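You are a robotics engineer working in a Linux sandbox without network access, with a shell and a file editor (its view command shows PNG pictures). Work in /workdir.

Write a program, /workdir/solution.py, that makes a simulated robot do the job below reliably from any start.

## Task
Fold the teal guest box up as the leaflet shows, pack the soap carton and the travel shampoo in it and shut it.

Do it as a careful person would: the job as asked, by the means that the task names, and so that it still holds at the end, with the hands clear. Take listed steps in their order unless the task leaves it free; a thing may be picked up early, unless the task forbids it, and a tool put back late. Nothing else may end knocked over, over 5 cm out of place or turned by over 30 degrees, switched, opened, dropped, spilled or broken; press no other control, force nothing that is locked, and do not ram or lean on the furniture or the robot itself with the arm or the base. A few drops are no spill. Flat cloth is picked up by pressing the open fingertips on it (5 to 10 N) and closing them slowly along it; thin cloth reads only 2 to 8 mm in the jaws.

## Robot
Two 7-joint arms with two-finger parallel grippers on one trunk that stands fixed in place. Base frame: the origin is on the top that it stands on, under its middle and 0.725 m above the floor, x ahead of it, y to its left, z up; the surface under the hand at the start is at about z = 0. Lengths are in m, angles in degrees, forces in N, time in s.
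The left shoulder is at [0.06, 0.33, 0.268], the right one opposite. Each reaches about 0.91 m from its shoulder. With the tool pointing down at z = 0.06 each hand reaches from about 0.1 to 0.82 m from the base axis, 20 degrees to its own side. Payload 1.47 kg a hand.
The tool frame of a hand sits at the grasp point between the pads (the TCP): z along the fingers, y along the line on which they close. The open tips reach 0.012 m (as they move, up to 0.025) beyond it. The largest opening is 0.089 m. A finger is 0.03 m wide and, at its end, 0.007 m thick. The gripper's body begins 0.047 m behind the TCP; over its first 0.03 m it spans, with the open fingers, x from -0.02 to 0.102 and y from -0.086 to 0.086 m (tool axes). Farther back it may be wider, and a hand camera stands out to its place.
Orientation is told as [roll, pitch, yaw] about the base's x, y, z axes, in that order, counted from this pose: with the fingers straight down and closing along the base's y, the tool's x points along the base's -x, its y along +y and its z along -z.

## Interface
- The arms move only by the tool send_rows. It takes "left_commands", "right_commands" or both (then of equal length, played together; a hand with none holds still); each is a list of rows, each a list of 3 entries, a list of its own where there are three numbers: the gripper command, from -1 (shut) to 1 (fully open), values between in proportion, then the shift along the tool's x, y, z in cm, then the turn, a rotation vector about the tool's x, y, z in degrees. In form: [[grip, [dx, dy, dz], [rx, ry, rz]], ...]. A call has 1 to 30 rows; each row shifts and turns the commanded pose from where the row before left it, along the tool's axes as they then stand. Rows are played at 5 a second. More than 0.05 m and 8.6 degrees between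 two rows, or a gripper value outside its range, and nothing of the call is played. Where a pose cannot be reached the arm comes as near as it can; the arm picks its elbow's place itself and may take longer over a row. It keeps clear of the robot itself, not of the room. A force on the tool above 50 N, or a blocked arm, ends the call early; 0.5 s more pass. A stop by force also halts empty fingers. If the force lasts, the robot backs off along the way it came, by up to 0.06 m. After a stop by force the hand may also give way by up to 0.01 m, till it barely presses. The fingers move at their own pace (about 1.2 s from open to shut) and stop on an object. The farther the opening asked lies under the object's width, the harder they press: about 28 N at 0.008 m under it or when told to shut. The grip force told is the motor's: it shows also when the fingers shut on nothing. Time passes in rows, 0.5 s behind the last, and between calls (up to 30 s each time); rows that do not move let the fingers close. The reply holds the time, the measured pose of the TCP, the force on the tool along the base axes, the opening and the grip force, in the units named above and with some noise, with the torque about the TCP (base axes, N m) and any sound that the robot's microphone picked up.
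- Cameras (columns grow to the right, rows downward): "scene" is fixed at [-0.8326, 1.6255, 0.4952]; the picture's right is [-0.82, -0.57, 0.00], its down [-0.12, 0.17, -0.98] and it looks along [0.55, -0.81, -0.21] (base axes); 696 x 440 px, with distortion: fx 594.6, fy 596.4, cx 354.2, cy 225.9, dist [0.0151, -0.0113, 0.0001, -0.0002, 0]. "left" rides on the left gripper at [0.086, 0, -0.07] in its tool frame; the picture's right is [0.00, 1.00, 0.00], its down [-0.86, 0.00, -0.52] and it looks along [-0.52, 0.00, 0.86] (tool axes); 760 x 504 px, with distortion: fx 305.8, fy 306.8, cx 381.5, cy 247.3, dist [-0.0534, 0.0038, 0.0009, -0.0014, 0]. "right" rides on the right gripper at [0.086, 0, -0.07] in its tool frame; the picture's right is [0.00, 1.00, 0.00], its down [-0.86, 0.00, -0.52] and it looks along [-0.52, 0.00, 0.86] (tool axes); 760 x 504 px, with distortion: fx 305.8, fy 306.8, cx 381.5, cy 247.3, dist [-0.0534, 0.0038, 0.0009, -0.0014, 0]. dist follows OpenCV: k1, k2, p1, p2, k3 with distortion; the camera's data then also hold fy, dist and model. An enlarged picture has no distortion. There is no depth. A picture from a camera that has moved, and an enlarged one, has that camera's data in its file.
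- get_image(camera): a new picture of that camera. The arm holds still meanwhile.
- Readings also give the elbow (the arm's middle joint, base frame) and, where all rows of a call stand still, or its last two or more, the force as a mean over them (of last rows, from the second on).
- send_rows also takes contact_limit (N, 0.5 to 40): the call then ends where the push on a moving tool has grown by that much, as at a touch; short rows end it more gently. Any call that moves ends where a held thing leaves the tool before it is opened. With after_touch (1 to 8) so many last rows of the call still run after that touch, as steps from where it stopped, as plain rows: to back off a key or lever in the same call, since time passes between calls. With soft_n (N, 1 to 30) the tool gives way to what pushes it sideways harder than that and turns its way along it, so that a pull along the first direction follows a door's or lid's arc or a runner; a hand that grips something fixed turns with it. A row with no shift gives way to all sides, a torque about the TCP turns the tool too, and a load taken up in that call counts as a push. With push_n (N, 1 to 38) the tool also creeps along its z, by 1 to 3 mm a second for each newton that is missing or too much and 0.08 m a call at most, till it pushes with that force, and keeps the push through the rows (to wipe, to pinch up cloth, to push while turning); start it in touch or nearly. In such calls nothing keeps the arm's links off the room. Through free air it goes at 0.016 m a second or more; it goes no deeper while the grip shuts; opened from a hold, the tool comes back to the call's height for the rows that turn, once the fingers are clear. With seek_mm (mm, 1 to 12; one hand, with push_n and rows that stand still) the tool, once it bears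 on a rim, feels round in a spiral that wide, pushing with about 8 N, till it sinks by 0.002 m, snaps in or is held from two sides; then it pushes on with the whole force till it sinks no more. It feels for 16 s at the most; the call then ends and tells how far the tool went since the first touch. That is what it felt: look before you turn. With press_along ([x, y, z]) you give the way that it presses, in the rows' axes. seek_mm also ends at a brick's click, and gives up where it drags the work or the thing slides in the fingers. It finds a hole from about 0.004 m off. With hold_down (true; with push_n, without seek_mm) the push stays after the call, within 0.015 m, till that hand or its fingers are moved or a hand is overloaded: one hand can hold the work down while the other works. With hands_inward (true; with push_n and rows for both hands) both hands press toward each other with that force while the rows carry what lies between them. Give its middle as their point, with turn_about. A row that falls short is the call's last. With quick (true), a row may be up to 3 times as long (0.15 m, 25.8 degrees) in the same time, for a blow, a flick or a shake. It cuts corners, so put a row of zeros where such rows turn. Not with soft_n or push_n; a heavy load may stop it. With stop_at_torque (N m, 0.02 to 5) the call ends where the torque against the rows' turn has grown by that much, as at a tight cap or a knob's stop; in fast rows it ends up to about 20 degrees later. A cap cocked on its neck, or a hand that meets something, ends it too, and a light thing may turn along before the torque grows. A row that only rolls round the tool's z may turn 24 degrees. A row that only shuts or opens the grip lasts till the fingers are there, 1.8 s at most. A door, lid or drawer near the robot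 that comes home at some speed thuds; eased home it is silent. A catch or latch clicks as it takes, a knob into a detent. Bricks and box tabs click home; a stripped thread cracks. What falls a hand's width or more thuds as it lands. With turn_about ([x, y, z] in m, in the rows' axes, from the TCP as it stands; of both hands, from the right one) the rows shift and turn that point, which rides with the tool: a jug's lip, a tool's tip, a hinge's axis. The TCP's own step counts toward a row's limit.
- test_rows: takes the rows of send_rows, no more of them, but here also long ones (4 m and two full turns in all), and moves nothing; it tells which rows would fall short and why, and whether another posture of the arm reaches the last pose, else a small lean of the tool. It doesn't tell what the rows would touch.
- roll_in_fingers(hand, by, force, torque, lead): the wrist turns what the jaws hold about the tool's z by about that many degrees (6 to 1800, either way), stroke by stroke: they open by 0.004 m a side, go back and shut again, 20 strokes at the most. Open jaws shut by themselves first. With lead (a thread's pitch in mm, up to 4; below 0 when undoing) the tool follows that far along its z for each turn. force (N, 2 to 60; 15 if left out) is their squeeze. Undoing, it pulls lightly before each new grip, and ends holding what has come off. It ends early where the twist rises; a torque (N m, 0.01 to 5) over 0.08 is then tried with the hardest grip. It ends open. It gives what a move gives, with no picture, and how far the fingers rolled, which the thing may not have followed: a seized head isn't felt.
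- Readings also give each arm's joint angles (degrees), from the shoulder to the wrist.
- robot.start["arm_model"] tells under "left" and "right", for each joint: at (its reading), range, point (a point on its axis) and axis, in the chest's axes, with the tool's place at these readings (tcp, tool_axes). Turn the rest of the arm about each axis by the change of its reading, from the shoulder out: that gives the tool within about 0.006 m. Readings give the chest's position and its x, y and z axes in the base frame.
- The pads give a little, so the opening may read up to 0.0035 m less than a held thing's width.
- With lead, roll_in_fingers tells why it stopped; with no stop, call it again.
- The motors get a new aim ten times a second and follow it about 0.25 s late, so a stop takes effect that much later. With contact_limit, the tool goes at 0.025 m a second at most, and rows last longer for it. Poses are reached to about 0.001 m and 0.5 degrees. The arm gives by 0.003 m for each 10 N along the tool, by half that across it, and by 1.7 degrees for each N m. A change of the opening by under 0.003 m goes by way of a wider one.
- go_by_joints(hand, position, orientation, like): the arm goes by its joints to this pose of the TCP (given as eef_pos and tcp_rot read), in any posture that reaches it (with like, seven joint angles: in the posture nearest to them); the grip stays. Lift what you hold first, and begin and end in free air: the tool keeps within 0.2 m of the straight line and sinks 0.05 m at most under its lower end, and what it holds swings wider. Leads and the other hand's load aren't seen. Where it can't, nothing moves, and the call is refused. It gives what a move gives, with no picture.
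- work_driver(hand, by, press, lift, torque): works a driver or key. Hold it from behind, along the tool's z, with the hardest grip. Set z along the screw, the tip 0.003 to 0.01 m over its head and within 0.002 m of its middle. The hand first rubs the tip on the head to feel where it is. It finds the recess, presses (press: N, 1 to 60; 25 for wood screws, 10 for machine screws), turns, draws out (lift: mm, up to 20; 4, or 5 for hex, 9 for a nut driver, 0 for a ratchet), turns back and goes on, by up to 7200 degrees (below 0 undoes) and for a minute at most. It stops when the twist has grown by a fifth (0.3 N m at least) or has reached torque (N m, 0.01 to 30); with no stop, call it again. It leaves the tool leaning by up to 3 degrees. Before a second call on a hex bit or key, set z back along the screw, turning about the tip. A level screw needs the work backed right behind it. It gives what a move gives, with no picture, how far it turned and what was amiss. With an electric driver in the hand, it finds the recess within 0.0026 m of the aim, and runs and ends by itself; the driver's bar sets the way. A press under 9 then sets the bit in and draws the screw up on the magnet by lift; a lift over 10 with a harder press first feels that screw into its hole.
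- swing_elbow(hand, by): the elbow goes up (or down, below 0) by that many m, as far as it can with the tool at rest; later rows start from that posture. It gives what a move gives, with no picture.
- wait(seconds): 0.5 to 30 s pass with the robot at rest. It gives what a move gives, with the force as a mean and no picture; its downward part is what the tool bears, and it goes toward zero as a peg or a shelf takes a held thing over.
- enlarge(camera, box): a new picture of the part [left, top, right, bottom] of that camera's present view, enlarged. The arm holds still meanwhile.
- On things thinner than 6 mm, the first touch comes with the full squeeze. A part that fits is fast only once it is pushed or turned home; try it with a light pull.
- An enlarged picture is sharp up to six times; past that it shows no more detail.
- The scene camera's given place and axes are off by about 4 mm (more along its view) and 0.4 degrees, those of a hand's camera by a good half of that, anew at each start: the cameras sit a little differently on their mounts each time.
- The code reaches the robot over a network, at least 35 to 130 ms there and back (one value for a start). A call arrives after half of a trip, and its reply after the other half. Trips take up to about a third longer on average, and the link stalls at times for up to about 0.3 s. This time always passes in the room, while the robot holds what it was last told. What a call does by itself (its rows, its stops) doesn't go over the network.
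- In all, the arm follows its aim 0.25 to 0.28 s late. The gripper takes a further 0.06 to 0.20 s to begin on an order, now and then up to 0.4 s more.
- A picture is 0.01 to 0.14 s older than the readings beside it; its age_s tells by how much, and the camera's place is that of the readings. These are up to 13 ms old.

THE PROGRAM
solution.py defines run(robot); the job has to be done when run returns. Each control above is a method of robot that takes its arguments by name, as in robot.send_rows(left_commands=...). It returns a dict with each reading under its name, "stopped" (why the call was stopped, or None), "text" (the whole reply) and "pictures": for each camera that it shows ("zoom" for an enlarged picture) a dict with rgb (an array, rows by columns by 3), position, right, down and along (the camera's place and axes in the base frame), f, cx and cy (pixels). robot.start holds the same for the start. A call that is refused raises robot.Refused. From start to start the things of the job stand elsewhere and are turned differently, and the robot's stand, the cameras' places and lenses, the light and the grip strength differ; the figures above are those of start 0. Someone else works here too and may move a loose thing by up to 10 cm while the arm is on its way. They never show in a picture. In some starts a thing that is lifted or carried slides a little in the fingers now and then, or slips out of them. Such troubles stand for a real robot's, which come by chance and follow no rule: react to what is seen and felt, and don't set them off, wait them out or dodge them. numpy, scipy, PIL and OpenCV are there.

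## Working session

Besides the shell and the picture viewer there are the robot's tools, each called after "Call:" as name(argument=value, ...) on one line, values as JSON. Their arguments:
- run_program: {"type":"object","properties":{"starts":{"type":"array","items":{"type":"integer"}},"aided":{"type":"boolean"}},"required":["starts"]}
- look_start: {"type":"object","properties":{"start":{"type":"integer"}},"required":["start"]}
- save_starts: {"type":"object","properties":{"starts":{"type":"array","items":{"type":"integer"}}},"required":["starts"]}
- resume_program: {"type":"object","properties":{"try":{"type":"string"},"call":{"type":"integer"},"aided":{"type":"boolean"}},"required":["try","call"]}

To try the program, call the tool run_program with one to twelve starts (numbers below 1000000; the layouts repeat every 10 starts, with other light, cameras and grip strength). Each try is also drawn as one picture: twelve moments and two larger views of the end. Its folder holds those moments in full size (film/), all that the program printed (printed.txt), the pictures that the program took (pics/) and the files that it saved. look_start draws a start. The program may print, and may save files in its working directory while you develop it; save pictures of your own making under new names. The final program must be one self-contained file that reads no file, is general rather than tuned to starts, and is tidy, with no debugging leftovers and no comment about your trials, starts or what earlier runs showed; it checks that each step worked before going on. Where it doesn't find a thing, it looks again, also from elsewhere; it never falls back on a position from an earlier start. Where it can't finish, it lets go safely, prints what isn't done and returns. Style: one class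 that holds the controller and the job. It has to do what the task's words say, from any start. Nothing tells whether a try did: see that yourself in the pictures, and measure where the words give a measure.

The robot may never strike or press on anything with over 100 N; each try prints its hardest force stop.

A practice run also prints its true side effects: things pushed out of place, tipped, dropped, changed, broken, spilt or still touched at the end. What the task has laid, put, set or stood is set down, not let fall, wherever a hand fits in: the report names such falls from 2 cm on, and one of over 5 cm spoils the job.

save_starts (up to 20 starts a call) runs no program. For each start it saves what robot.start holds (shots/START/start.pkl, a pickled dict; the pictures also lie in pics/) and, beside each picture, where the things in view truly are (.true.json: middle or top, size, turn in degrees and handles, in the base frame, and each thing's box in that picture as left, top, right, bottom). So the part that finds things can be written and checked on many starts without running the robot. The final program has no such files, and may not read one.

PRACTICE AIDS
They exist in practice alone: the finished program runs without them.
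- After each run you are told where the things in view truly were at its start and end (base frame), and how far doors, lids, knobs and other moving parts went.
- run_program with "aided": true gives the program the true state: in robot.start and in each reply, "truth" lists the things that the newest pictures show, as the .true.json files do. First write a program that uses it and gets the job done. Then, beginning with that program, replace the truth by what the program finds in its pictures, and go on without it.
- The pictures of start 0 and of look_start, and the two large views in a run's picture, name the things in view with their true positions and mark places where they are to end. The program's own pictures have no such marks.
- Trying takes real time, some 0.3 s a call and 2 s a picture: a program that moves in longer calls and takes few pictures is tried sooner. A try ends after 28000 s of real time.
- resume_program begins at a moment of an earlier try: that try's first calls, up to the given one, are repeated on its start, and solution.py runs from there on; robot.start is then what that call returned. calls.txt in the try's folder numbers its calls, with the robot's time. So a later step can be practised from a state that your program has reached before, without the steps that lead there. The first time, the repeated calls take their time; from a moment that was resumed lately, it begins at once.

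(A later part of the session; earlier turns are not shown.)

```bash
cd /workdir/dev; wc -l src/*; cat src/00_head.py src/10_arms.py
```

```text
   220 src/00_head.py
   364 src/10_arms.py
    51 src/20_card.py
   345 src/25_see.py
    63 src/30_look.py
   329 src/40_flat.py
   108 src/50_walls.py
   150 src/60_items.py
   140 src/70_lid.py
    60 src/80_job.py
    80 src/90_dbg.py
  1910 total
"""Folds the teal guest box from its flat blank, packs soap and shampoo, and shuts it.

World lengths are in metres. Places on the box are in millimetres in the box's own frame:
u to its right, v towards the lid, z up, from the middle of its floor.
"""
import re
from collections import namedtuple
from contextlib import suppress

import cv2
import numpy as np
from scipy.optimize import minimize
from scipy.spatial.transform import Rotation

HANDS = ("left", "right")
SIDE = {"left": 1, "right": -1}
OTHER = {"left": "right", "right": "left"}
X, Y, Z = np.eye(3)
OPEN = 0.089
FINGER = 0.03               # a finger's width
ROW_TIME = 0.2
FRONT_LIMIT = 0.37          # the blank stays behind this x: the leaflet or the table's edge is there
DRAG_FOLLOWS = 0.68         # the share of a dragging stroke that the blank follows
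PRELOAD = 0.0025
FLAT_WORK, FRONT_WORK, BOX_WORK = 0.19, 0.26, 0.29      # x of the box's middle at three stages of the job
# Card springs back: how far each kind of flap is creased, where it should rest then, and the least that will do.
Crease = namedtuple("Crease", "angle rest least")
CREASES = {"front": Crease(166, 81, 74), "front ear": Crease(168, 88, 68), "back ear": Crease(161, 85, 72),
           "inner": Crease(97, 39, 28), "wing": Crease(179, 94, 84), "tuck": Crease(103, 54, 40)}
SPRING = 0.6                # the share of any further creasing that stays
SIDE_WALL = ("outer", "rim", "inner", "front ear", "back ear")      # what a finished side wall is made of
HELD = 10                   # the lid leans this far from upright while its wings are creased
CLOSING = (0.27, 0.11, 86)  # to be shut, the box stands at this x and y and is turned this far, its front to one hand
AJAR = 58                   # the lid leans this far from upright while its tuck flap is bent in
ITEMS = {"soap": (0.082, 0.052, 0.024), "shampoo": (0.103, 0.042, 0.022)}
ENOUGH_OF = {"soap": 2000, "shampoo": 260}      # pixels of its colour that place an item well
ELBOW_ROOM = 0.425          # the elbows stay this near the middle: a wall may stand beside an arm
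MOST_SWING = 44             # the arm does not keep its elbow swung farther than this
HAND_OUTLINE = np.array([(x, side * y, z) for side in (1, 0, -1) for x, y, z in (
    (0.015, 0.055, 0.012), (-0.015, 0.055, 0.012), (0.02, 0.086, -0.05), (-0.02, 0.086, -0.05), (0.11, 0.025, -0.08),
    (-0.058, 0.022, -0.1), (0.03, 0.03, -0.2), (-0.03, 0.03, -0.2))])
MOUNT_DOUBT = (0.0025, 0.0025, 0.004, 0.005, 0.005, 0.005)   # how far (m, radians) a hand's camera may sit askew
# Where the fingertips go to look round: x, distance from the middle, z, and how far the camera is turned outward.
VIEWPOINTS = ((0.3, 0.16, 0.24, 0), (0.29, 0.14, 0.21, 90), (0.29, 0.48, 0.26, 0), (0.3, 0.3, 0.3, -35),
              (0.25, 0.6, 0.22, 10), (0.37, 0.15, 0.33, 25))
POLE = (np.array([0.0, 0.0, 0.1]), np.array([-0.1, 0.0, 0.7]))

# A hand's state: the point midway between the fingertips, the tool's axes, and the opening.
Pose = namedtuple("Pose", "tip axes gap")
# A hand camera's view: its place, axes and lens, and maps of what is hidden, of teal's edges and of each colour.
View = namedtuple("View", "hand place axes lens hidden slopes colours")
# Soap or shampoo as it lies: its middle, the heading of its length, and its length, width and height.
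Item = namedtuple("Item", "centre yaw size")
# A hold on an item: the hand's pose as it took it, over which end its camera is, and how far it leans.
Grip = namedtuple("Grip", "name hand grasp camera lean")

# A panel of the flat blank: what it hangs on, a point of that crease, the way out from it, its outline.
Panel = namedtuple("Panel", "parent crease out outline")
Edges = namedtuple("Edges", "outline panel point out cut")
CARD = 1.9
HALF_U, HALF_V, WALL, EAR = 90.6, 58.3, 58.3, 54.5


def draw_blank():
    def both_sides(half):
        return half + [(-u, v) for u, v in half[::-1]]

    notch = [(11 * np.cos(a), -116.6 + 11 * np.sin(a)) for a in (1.3, 0.8, 0.4, 0.0)]
    corner = [(56.2 + 22 * np.cos(a), 262 + 22 * np.sin(a)) for a in np.linspace(0, np.pi / 2, 5)]
    blank = {
        "floor": Panel(None, (0, 0), (0, 1), both_sides([(90.75, -58.5), (90.75, 58.5)])),
        "front": Panel("floor", (0, -58.5), (0, -1), both_sides(notch + [(88.5, -116.6), (88.5, -58.5)])),
        "back": Panel("floor", (0, 58.5), (0, 1), both_sides([(88.5, 58.5), (88.5, 116.5)])),
        "lid": Panel("back", (0, 116.5), (0, 1), both_sides([(82.5, 116.5), (82.5, 231.3)])),
        "tuck": Panel("lid", (0, 231.3), (0, 1), both_sides([(78.2, 231.3)] + corner)),
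    }
    ear = [(88.5, 60.5), (138, 61), (142.8, 65), (142.8, 98.9), (118, 112.8), (88.5, 114.9)]
    wing = [(82.5, 119.8), (92, 121.1), (101, 126), (110, 134), (122.8, 150.5), (132.3, 167.8), (132.3, 209), (82.5, 227)]
    for side in (1, -1):
        for name, parent, crease, outline in (
                ("front ear", "front", (88.5, -88), [(u, -v) for u, v in ear]),
                ("back ear", "back", (88.5, 88), ear),
                ("outer", "floor", (90.75, 0), [(90.75, -59.2), (148.9, -59.2), (148.9, 59.2), (90.75, 59.2)]),
                ("rim", ("outer", side), (148.9, 0), [(148.9, -57), (153.6, -56), (153.6, 56), (148.9, 57)]),
                ("inner", ("rim", side), (153.6, 0), [(153.6, -56), (210.4, -53), (210.4, 53), (153.6, 56)]),
                ("wing", "lid", (82.5, 185), wing)):
            blank[name, side] = Panel(parent, (side * crease[0], crease[1]), (side, 0),
                                      [(side * u, v) for u, v in outline][::side])
    return {name: Panel(p.parent, np.r_[p.crease, CARD / 2], np.r_[p.out, 0.0],
                        np.c_[p.outline, np.full(len(p.outline), CARD / 2)]) for name, p in blank.items()}


def map_blank():
    """A picture of the flat blank, two pixels to the mm, that holds each panel's number."""
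    numbers = np.full((1200, 1200), -1, np.int16)
    for number, outline in PANELS + [(-1, slot) for slot in SLOTS]:
        cv2.fillPoly(numbers, [np.round(16 * (2 * outline[:, :2] + 599.5)).astype(np.int32)], number, shift=4)
    return numbers


def panel_at(points):
    column, row = np.clip(np.nan_to_num(2 * points[:, :2]) + 600, 0, 1199).astype(int).T
    return BLANK_MAP[row, column]


def trace_blank():
    """Points along all outlines: the outline's and the panel's number, the way out, and whether it is a cut edge."""
    rows = []
    for index, (number, outline) in enumerate(PANELS + [(NAMES.index("floor"), slot) for slot in SLOTS]):
        for start, end in zip(outline, np.roll(outline, -1, axis=0)):
            count = int(np.ceil(np.linalg.norm(end - start) / 7))
            rows += [np.r_[index, number, start + (end - start) * share, np.cross(end - start, Z)]
                     for share in (np.arange(count) + 0.5) / max(count, 1)]
    rows = np.array(rows)
    outlines, panels, points, outs = rows[:, 0].astype(int), rows[:, 1].astype(int), rows[:, 2:5], rows[:, 5:]
    outs /= np.linalg.norm(outs, axis=1)[:, None]
    outs[panel_at(points + 1.5 * outs) == panels] *= -1
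    beyond = panel_at(points + 1.5 * outs)
    parents = np.array([NAMES.index(panel.parent or name) for name, panel in BLANK.items()])
    return Edges(outlines, panels, points, outs, (beyond < 0) | ((parents[beyond] != panels) & (parents[panels] != beyond)))


def hangs_on(name, other):
    return name is not None and (name == other or hangs_on(BLANK[name].parent, other))


BLANK = draw_blank()
NAMES = list(BLANK)
HANGS_ON = np.array([[hangs_on(name, other) for other in NAMES] for name in NAMES])
PANELS = list(enumerate(panel.outline for panel in BLANK.values()))
SLOTS = [np.array([(u * 85.2, v * 21.5, CARD / 2), (u * 89.4, v * 21.5, CARD / 2), (u * 89.4, v * 44.2, CARD / 2),
                   (u * 85.2, v * 44.2, CARD / 2)]) for u in (1, -1) for v in (1, -1)]
BLANK_MAP = map_blank()
EDGES = trace_blank()


def item_parts(name, size):
    """The corners of an item's convex parts about its middle, and whether each part has the item's colour."""
    def block(xs, ys=(-0.5, 0.5), zs=(-0.5, 0.5)):
        corners = np.array([(x, y, z) for x in xs for y in ys for z in zs]) * ITEMS[name]
        return corners if size[1] > size[2] else corners[:, [0, 2, 1]]

    if name == "soap":
        return [(block((-0.5, 0.5)), 1)]
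    cap = np.array([(x * size[0], 0.009 * cosd(a), 0.009 * sind(a)) for x in (0.33, 0.5) for a in range(0, 360, 45)])
    bands = [(block((-0.495, -0.405), (-0.46, 0.46), [face]), 1) for face in (-0.5, 0.5)]
    return [(cap, 1), (block((-0.405, 0.33)), 0), (block((-0.495, -0.405)), 0)] + bands


class Failed(Exception):
    """A step did not work and may be tried again."""


class GiveUp(Exception):
    """A step did not work, even when tried again."""


def turn(axis, degrees):
    axis = np.asarray(axis, float)
    return Rotation.from_rotvec(axis / np.linalg.norm(axis) * np.radians(degrees)).as_matrix()


def unit(vector):
    return np.asarray(vector, float) / np.linalg.norm(vector)


def heading(vector):
    return np.degrees(np.arctan2(vector[1], vector[0]))


def wrap(degrees):
    return (degrees + 180.0) % 360.0 - 180.0


def cosd(degrees):
    return np.cos(np.radians(degrees))


def sind(degrees):
    return np.sin(np.radians(degrees))


def tool(camera, fingers=-Z):
    """Tool axes with the fingers pointing along `fingers` and the camera on the side `camera`."""
    z = unit(fingers)
    x = unit(camera - z * np.dot(camera, z))
    return np.column_stack([x, np.cross(z, x), z])


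def finger_length(gap):
    """How far the fingertips reach beyond the TCP; they swing forward as they shut."""
    return np.sqrt(0.0546 ** 2 - (gap / 2 - 0.0089) ** 2) - 0.0293


def tcp_of(pose):
    return pose.tip - pose.axes[:, 2] * finger_length(pose.gap)


def lifted(pose, height):
    return pose._replace(tip=pose.tip + Z * height)


def drawn_back(pose, distance):
    return pose._replace(tip=pose.tip - pose.axes[:, 2] * distance)


def stand_off(normal):
    """How far (mm) the axis of shut fingers is from a card that they touch; `normal` is in the tool's x, y."""
    x, y = np.abs(normal)
    return CARD / 2 + max(15 * x + 4 * y, 6 * x + 12.5 * y)


def kind(name):
    return name if isinstance(name, str) else name[0]


def springs_back_to(name, degrees):
    return CREASES[kind(name)].rest + SPRING * (degrees - CREASES[kind(name)].angle)


class Job:
    def __init__(self, robot):
        self.robot = robot
        self.reply = robot.start
        self.arm_model = robot.start["arm_model"]
        self.chest = np.array(robot.start["chest position"])
        self.aim = {hand: self.measured(hand) for hand in HANDS}
        self.room = {hand: max(ELBOW_ROOM, SIDE[hand] * self.aim[hand].tip[1]) for hand in HANDS}
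        self.work_y = 0.025 * np.sign(self.room["left"] - self.room["right"])
        self.roomy_side = 1 if self.work_y >= 0 else -1
        for hand in HANDS:
            self.room[hand] += max(0.0, self.crowding(hand, self.joints(hand))[0])
        self.centre, self.axes = None, None
        self.folds, self.last_seen = dict.fromkeys(BLANK, 0.0), dict.fromkeys(BLANK, 0.0)
        self.mounts = {hand: np.zeros(6) for hand in HANDS}
        self.crease_angles = {name: CREASES[kind(name)].angle for name in BLANK if kind(name) in CREASES}
        self.lost, self.unsure = {"box", *ITEMS}, True
        self.items, self.packed, self.held, self.no_good = {}, {}, None, []
        self.holder, self.clicks, self.rolled, self.locked = None, 0, set(), []
        self.dbg_init()  #dbg

    # ------------------------------------------------------------------ readings

    def measured(self, hand, gap=None):
        gap = self.width(hand) if gap is None else gap
        axes = Rotation.from_euler("xyz", self.reply[hand + "_tcp_rot"], degrees=True).as_matrix() @ tool(-X)
        return Pose(np.array(self.reply[hand + "_eef_pos"]) + axes[:, 2] * finger_length(gap), axes, gap)

    def width(self, hand):
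        return float(np.clip(self.reply[hand + "_gripper_width"], 0.0, OPEN))

    def force(self, hand):
        return np.array(self.reply[hand + "_ft_force"])

    def joints(self, hand):
        return np.array(self.reply[hand + "_joint angles"], float)

    def resync(self, hand):
        """After a touch the commanded pose is known only roughly, till the next move by joints."""
        self.aim[hand] = self.measured(hand, self.aim[hand].gap)

    # ------------------------------------------------------------------ the arms' postures

    def shoulder(self, hand):
        return self.chest + self.arm_model[hand]["point"][0]

    def chain(self, hand, joints):
        """TCP, tool axes, and a point and the direction of each joint's axis."""
        model = self.arm_model[hand]
        own_axes = np.array(model["axis"]) / np.linalg.norm(model["axis"], axis=1)[:, None]
        steps = Rotation.from_rotvec(own_axes * np.radians(joints - np.array(model["at"]))[:, None]).as_matrix()
        frame, origin, points, axes = np.eye(3), self.chest, [], []
        for point, axis, step in zip(np.array(model["point"]), own_axes, steps):
            points.append(origin + frame @ point)
            axes.append(frame @ axis)
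            origin, frame = origin + frame @ (point - step @ point), frame @ step
        return origin + frame @ model["tcp"], frame @ np.array(model["tool_axes"]).T, np.array(points), np.array(axes)

    def crowding(self, hand, joints):
        """By how much (m) the arm reaches towards a wall, the camera pole or a joint's end."""
        tcp, _, points, axes = self.chain(hand, joints)
        room = max(self.room[hand], SIDE[hand] * tcp[1])
        across = abs(axes[3][1])
        elbow = SIDE[hand] * points[3][1] + 0.1 * across + 0.05 * np.sqrt(1.0 - min(across, 1.0) ** 2)
        upper_arm = SIDE[hand] * (0.25 * points[1][1] + 0.75 * points[2][1]) + 0.05
        limbs = np.array([points[2], points[3], (points[3] + points[4]) / 2, points[4]]) - POLE[0]
        along = unit(POLE[1] - POLE[0])
        from_pole = np.linalg.norm(limbs - np.outer(limbs @ along, along), axis=1)
        low, high = np.array(self.arm_model[hand]["range"]).T
        ends = (np.maximum(low - joints, joints - high) + 4.0) * 0.002
        behind = -0.1 - 0.8 * max(points[3][2] - 0.35, 0.0) - points[3][0]
        line = unit(points[5] - points[1])
        sideways = unit(np.cross(Z, line)) @ unit(np.cross(np.cross(line, points[3] - points[1]), line))
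        swung = 0.3 * (abs(sideways) - sind(MOST_SWING))
        folded = 0.205 - np.linalg.norm((points[6] - points[0])[:2])
        twisted = 0.0003 * (abs(joints[2]) - 90)
        return np.r_[elbow - room, upper_arm - room, behind, swung, [0.11, 0.14, 0.09, 0.09] - from_pole, folded, twisted, ends]
< truncated lines 311-344 >
...ve(hand, seed, poses[0], 10, 0.0), []
        for offsets in ((0.0, 0.03, 0.06, 0.09, 0.12, 0.15, 0.18), (-0.04, -0.08, -0.12)):
            joints = upright
            for aside in offsets:
                joints = self.solve(hand, joints, poses[0], 6, aside)
                if abs(joints[2]) > 90:
                    joints = joints * [1, -1, 1, 1, 1, 1, 1] + [180, 0, 180, 0, 0, 0, 0]
                joints[::2] = wrap(joints[::2])
                found.append((self.worst_crowding(hand, joints, poses), joints))
                if found[-1][0] < -0.005:
                    return found[-1]
        return min(found, key=lambda option: option[0])

    # ------------------------------------------------------------------ moving

    @staticmethod
    def row(last, pose):
        shift = 100 * last.axes.T @ (tcp_of(pose) - tcp_of(last))
        twist = Rotation.from_matrix(last.axes.T @ pose.axes).as_rotvec(degrees=True)
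        return [float(np.clip(2 * pose.gap / OPEN - 1, -1, 1)), shift.tolist(), twist.tolist()]

    def play(self, paths, resumes=4, **options):
        """Plays {hand: [Pose, ...]}, a row for each pose. Returns why it stopped, or None.

        It goes on after a stop that is no obstacle: card leaving the fingers, or a jolt on the holding hand.
        """
        count = max(len(path) for path in paths.values())
        paths = {hand: list(path) + [path[-1]] * (count - len(path)) for hand, path in paths.items()}
        if self.holder in paths:
            self.holder = None
        for first in range(0, count, 30):
            commands = {}
            for hand, path in paths.items():
                poses = [self.aim[hand]] + path[first:first + 30]
                commands[hand + "_commands"] = [self.row(*pair) for pair in zip(poses, poses[1:])]
                self.aim[hand] = poses[-1]
            self.reply = self.robot.send_rows(**commands, **options)
            self.dbg_row(paths, options)  #dbg
            self.clicks += sum(line.count("click") for line in self.reply["text"].splitlines() if "heard" in line)
            stopped = self.reply["stopped"]
            if not stopped:
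                continue
            jolted, at_row = f"({self.holder} hand)" in stopped, re.search(r"row (\d+)", stopped)
            if resumes and at_row and (jolted or "left the tool" in stopped):
                row = first + int(at_row[1]) - 1
                self.aim.update({hand: self.measured(hand, path[row].gap) for hand, path in paths.items()})
                if jolted:
                    self.resync(self.holder)
                    self.press_on(self.holder)
                return self.play({hand: self.line(self.aim[hand], [path[row]], 0.04) + path[row + 1:]
                                  for hand, path in paths.items()}, resumes - 1, **options)
            for hand in paths:
                self.resync(hand)
            return stopped
        return None

    @staticmethod
    def line(start, goals, speed=0.2, spin=40.0):
        """Rows along straight lines from `start` through the poses `goals`."""
        path = []
        for goal in goals:
            twist = Rotation.from_matrix(start.axes.T @ goal.axes).as_rotvec()
            angle = np.linalg.norm(twist)
            length = np.linalg.norm(goal.tip - start.tip)
            swing = length + 0.025 * angle + abs(finger_length(goal.gap) - finger_length(start.gap))
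            time = max(length / speed, swing / 0.24, np.degrees(angle) / spin, abs(goal.gap - start.gap) / 0.07)
            count = max(1, int(np.ceil(time / ROW_TIME - 1e-6)))
            for share in np.arange(1, count + 1) / count:
                path.append(Pose(start.tip + (goal.tip - start.tip) * share,
                                 start.axes @ Rotation.from_rotvec(twist * share).as_matrix(),
                                 start.gap + (goal.gap - start.gap) * share))
            start = goal
        return path

    def move(self, hand, *goals, speed=0.2, spin=40.0, **options):
        return self.play({hand: self.line(self.aim[hand], goals, speed, spin)}, **options)

    def shifted(self, hand, by):
        return self.aim[hand]._replace(tip=self.aim[hand].tip + by)

    def set_gap(self, hand, gap):
        """Opens or shuts the fingers with their tips staying at their height."""
        goal = self.aim[hand]._replace(gap=gap)
        return self.play({hand: self.line(self.aim[hand], [goal]) + [goal] * 2})

    def rise(self, hand, height):
        """Lifts the fingertips straight up to at least `height`."""
        if self.aim[hand].tip[2] < height - 0.002:
            self.move(hand, self.shifted(hand, Z * (height - self.aim[hand].tip[2])))
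        self.true_up(hand)

    def true_up(self, hand):
        """In free air: takes out what touches and rows that fell short have left of an error."""
        aim, now = self.aim[hand], self.measured(hand, self.aim[hand].gap)
        twist = Rotation.from_matrix(aim.axes.T @ now.axes).magnitude()
        if np.linalg.norm(aim.tip - now.tip) + 0.05 * twist > 0.0018:
            self.by_joints(hand, aim, self.joints(hand))

    def at_arms_length(self, hand, pose, least):
        outward = (pose.tip - self.shoulder(hand)) * [1, 1, 0]
        return pose._replace(tip=pose.tip + unit(outward) * max(0.0, least - np.linalg.norm(outward)))

    def level_path(self, hand, goal):
        """Rows to `goal` that pass round the arm's own base and turn the wrist the way it can go."""
        start, shoulder = self.aim[hand], self.shoulder(hand)
        wrist = [self.wrist_angle(hand, pose) for pose in (start, goal)]
        bearing = [heading(pose.tip - shoulder) for pose in (start, goal)]
        reach = [np.linalg.norm((pose.tip - shoulder)[:2]) for pose in (start, goal)]
        yaw = wrist[1] - wrist[0] + bearing[1] - bearing[0]
        lean = Rotation.from_matrix(start.axes.T @ turn(Z, -yaw) @ goal.axes).as_rotvec()
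        stages = []
        for share in np.linspace(0, 1, 2 + int(max(abs(yaw), 3 * abs(bearing[1] - bearing[0])) / 40))[1:]:
            axes = turn(Z, yaw * share) @ start.axes @ Rotation.from_rotvec(lean * share).as_matrix()
            stage = Pose(start.tip + (goal.tip - start.tip) * share, axes, goal.gap)
            stages.append(self.at_arms_length(hand, stage, min(0.26, *reach)))
        return self.line(start._replace(gap=goal.gap), stages)

    def by_joints(self, hand, pose, posture):
        """Goes to the pose in the posture nearest to `posture`. False if the arm finds no way."""
        orientation = Rotation.from_matrix(pose.axes @ tool(-X).T).as_euler("xyz", degrees=True)
        try:
            self.reply = self.robot.go_by_joints(hand=hand, position=tcp_of(pose).tolist(),
                                                 orientation=orientation.tolist(), like=posture.tolist())
        except self.robot.Refused:
            self.log('   <refused', hand, pose.tip, str(__import__('sys').exc_info()[1])[:200])  #dbg
            return False
        self.aim[hand], self.holder = pose, None if self.holder == hand else self.holder
        self.dbg_row({hand: [pose]}, {"joints": posture.round()})  #dbg
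        return True

    def joint_route(self, hand, across, posture):
        """Stations on or above the rows `across`, with postures, between which the arm sags and swings out least."""
        routes, now = [], self.joints(hand)
        allowed = max(0.0, *(self.crowding(hand, joints).max() for joints in (now, posture)))
        for count, anew, reach in ((1, False, 0.265), (2, False, 0.265), (2, True, 0.265), (3, False, 0.265), (3, True, 0.265),
                                   (2, True, 0.33), (3, True, 0.33), (5, False, 0.265), (5, True, 0.265), (5, True, 0.31)):
            stations = [self.at_arms_length(hand, lifted(across[max(len(across) * k // count - 1, 0)], 0.01), reach)
                        for k in range(1, count)]
            if reach > 0.3 and any(np.linalg.norm(pose.tip - self.aim[OTHER[hand]].tip) < 0.2 for pose in stations):
                continue
            postures = [self.best_posture(hand, [station])[1] if anew else
                        self.solve(hand, now + (posture - now) * (k + 1) / count, station, 6)
                        for k, station in enumerate(stations)] + [posture]
            passed = [first + share * (second - first) for first, second in zip([now] + postures, postures)
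                      for share in (0.25, 0.5, 0.75, 1.0)]
            lowest = min(self.chain(hand, joints)[0][2] for joints in passed)
            sag = min(tcp_of(self.aim[hand])[2], tcp_of(across[-1])[2]) - lowest
            trouble = max(sag - 0.008, max(self.crowding(hand, joints).max() for joints in passed) - allowed - 0.006)
            routes.append((max(trouble, 0.0) + 0.001 * count, sag, list(zip(stations + across[-1:], postures))))
            if trouble < 0.002:
                break
        self.log('   <route', hand, [round(float(route[0]), 3) for route in routes])  #dbg
        return min(routes, key=lambda route: route[0])[1:]

    def travel(self, hand, goal, height, then=()):
        """Up to `height`, across, and down to `goal`, in a posture that also suits the poses `then`."""
        self.rise(hand, height)
        above = goal._replace(tip=np.r_[goal.tip[:2], max(height, goal.tip[2])])
        across = self.level_path(hand, above)
        down = self.line(above, [goal]) if above.tip[2] > goal.tip[2] else []
        last = then[-1] if then else goal
        ahead = down + self.line(goal, [*then, last._replace(tip=np.r_[last.tip[:2], max(height, 0.1, last.tip[2])])])
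        if self.worst_crowding(hand, self.joints(hand), across + ahead) < 0.002:
            stopped = self.play({hand: across + down})
        else:
            if abs(self.aim[hand].gap - goal.gap) > 0.001:
                self.play({hand: self.line(self.aim[hand], [self.aim[hand]._replace(gap=goal.gap)])})
            posture = self.best_posture(hand, [above] + ahead)[1]
            sag, route = self.joint_route(hand, across, posture)
            if sag > 0.02 and height < 0.15:
                return self.travel(hand, goal, height + max(sag, 0.04), then)
            arrived = [self.by_joints(hand, *station) for station in route][-1]
            if not arrived:
                detour = Pose(np.array([0.29, SIDE[hand] * 0.3, max(0.2, height)]), tool(X), goal.gap)
                self.by_joints(hand, detour, self.best_posture(hand, [detour])[1])
                if not self.by_joints(hand, above, posture):
                    raise Failed(f"the {hand} arm finds no way")
            stopped = self.reply["stopped"] or (self.play({hand: down}) if down else None)
        if stopped or np.linalg.norm(self.measured(hand, goal.gap).tip - goal.tip) > 0.006:
            self.resync(hand)
            raise Failed(f"the {hand} arm did not get where it was sent")

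    def reachable(self, hand, pose):
        """Asks the robot whether some posture of the arm reaches the pose."""
        text = self.robot.test_rows(**{hand + "_commands": [self.row(self.aim[hand], pose)]})["text"]
        self.log('   <test', hand, pose.tip.round(3), text[:260])  #dbg
        return "fall short" not in text or "another posture" in text

    def park(self, hand, y=0.25):
        side = SIDE[hand]
        camera = side * Y if y < 0.3 else X
        self.travel(hand, Pose(np.array([0.29, side * y, 0.12]), tool(camera), self.aim[hand].gap), 0.1)

    def touch_down(self, hand, floor=-0.003, speed=0.015):
        """Lowers the hand gently till it touches, but no lower than `floor`. True at a touch."""
        last = self.aim[hand]
        stopped = self.move(hand, self.shifted(hand, Z * (floor - last.tip[2])), speed=speed, contact_limit=3)
        self.aim[hand] = last._replace(tip=np.r_[last.tip[:2], self.aim[hand].tip[2]])
        return bool(stopped)

    def press_against(self, hand, direction, most, force=6.0):
        """Steps along the table till an edge pushes back with `force`. False if none does within `most`."""
        gone, table = 0.0, self.measured(hand).tip[2]
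        while gone < most:
            bearing, risen = max(self.force(hand)[2], 0.0), self.measured(hand).tip[2] - table
            missing = force + np.dot(self.force(hand), direction) + 0.5 * bearing
            if missing < 0 and risen < 0.0006:
                return True
            step = np.clip(missing * 0.0004, 0.0006 * (missing > 0), 0.0025)
            sink = min(risen, 0.001) if risen >= 0.0006 else -0.0003 * max(bearing - 3.5, 0.0)
            self.play({hand: [self.shifted(hand, direction * step - Z * sink)] * 3})
            gone += max(step, 0.001)
        return missing < 2

    def hold_down(self, hand, point, axes):
        """Pins the card to the table with shut fingers; the push stays till the hand is moved."""
        low = Pose(point + Z * 0.008, axes, 0.0)
        self.travel(hand, lifted(low, 0.082), 0.09, then=[low])
        posture = self.solve(hand, self.joints(hand), low, 6)
        if abs(posture[1]) < 15 and abs(posture[2]) > 60:       # so near the shoulder's singularity the arm trembles
            self.by_joints(hand, self.aim[hand], self.solve(hand, self.joints(hand), self.aim[hand], 8, 0.15))
        self.move(hand, low)
        self.touch_down(hand)
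        self.press_on(hand)

    def press_on(self, hand):
        self.move(hand, self.shifted(hand, -Z * 0.0003 * max(12 - self.force(hand)[2], 0)), speed=0.008)
        for _ in range(3):
            if not self.play({hand: [self.aim[hand]] * 5}, push_n=18, hold_down=True):
                break
        self.resync(hand)
        self.holder = hand

    def ease(self, hand, points):
        """How far (m) points lie inside the part of the table where an upright hand works easily."""
        points = np.asarray(points)[..., :2]
        own, other = (np.linalg.norm(points - self.shoulder(h)[:2], axis=-1) for h in (hand, OTHER[hand]))
        nearest = 0.25 if self.room[hand] < 0.55 else 0.22
        return np.minimum.reduce([own - nearest, 0.6 - own, other - 0.22, np.linalg.norm(points, axis=-1) - 0.14,
                                  points[..., 0] - 0.11, 0.33 - points[..., 0]])

    def body_clearance(self, pose):
        """How far (m) a hand stays from the arms' bases and the camera pole."""
        outline = tcp_of(pose) + HAND_OUTLINE @ pose.axes.T
        bases = [np.linalg.norm((outline - self.shoulder(hand))[:, :2], axis=1).min() - 0.065 for hand in HANDS]
        return min(*bases, np.linalg.norm(outline[:, :2] - [0.015, 0.0], axis=1).min() - 0.05)

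    def make_room(self, hand, *points):
        """Parks the other hand if it is near the way of this one to the points."""
        side, other = SIDE[hand], self.aim[OTHER[hand]].tip
        farthest = max(-side * point[1] for point in points)
        if other[0] > 0.1 and -side * other[1] < min(farthest + 0.17, 0.34):
            self.park(OTHER[hand], 0.25 if farthest < 0.08 else 0.345)
```

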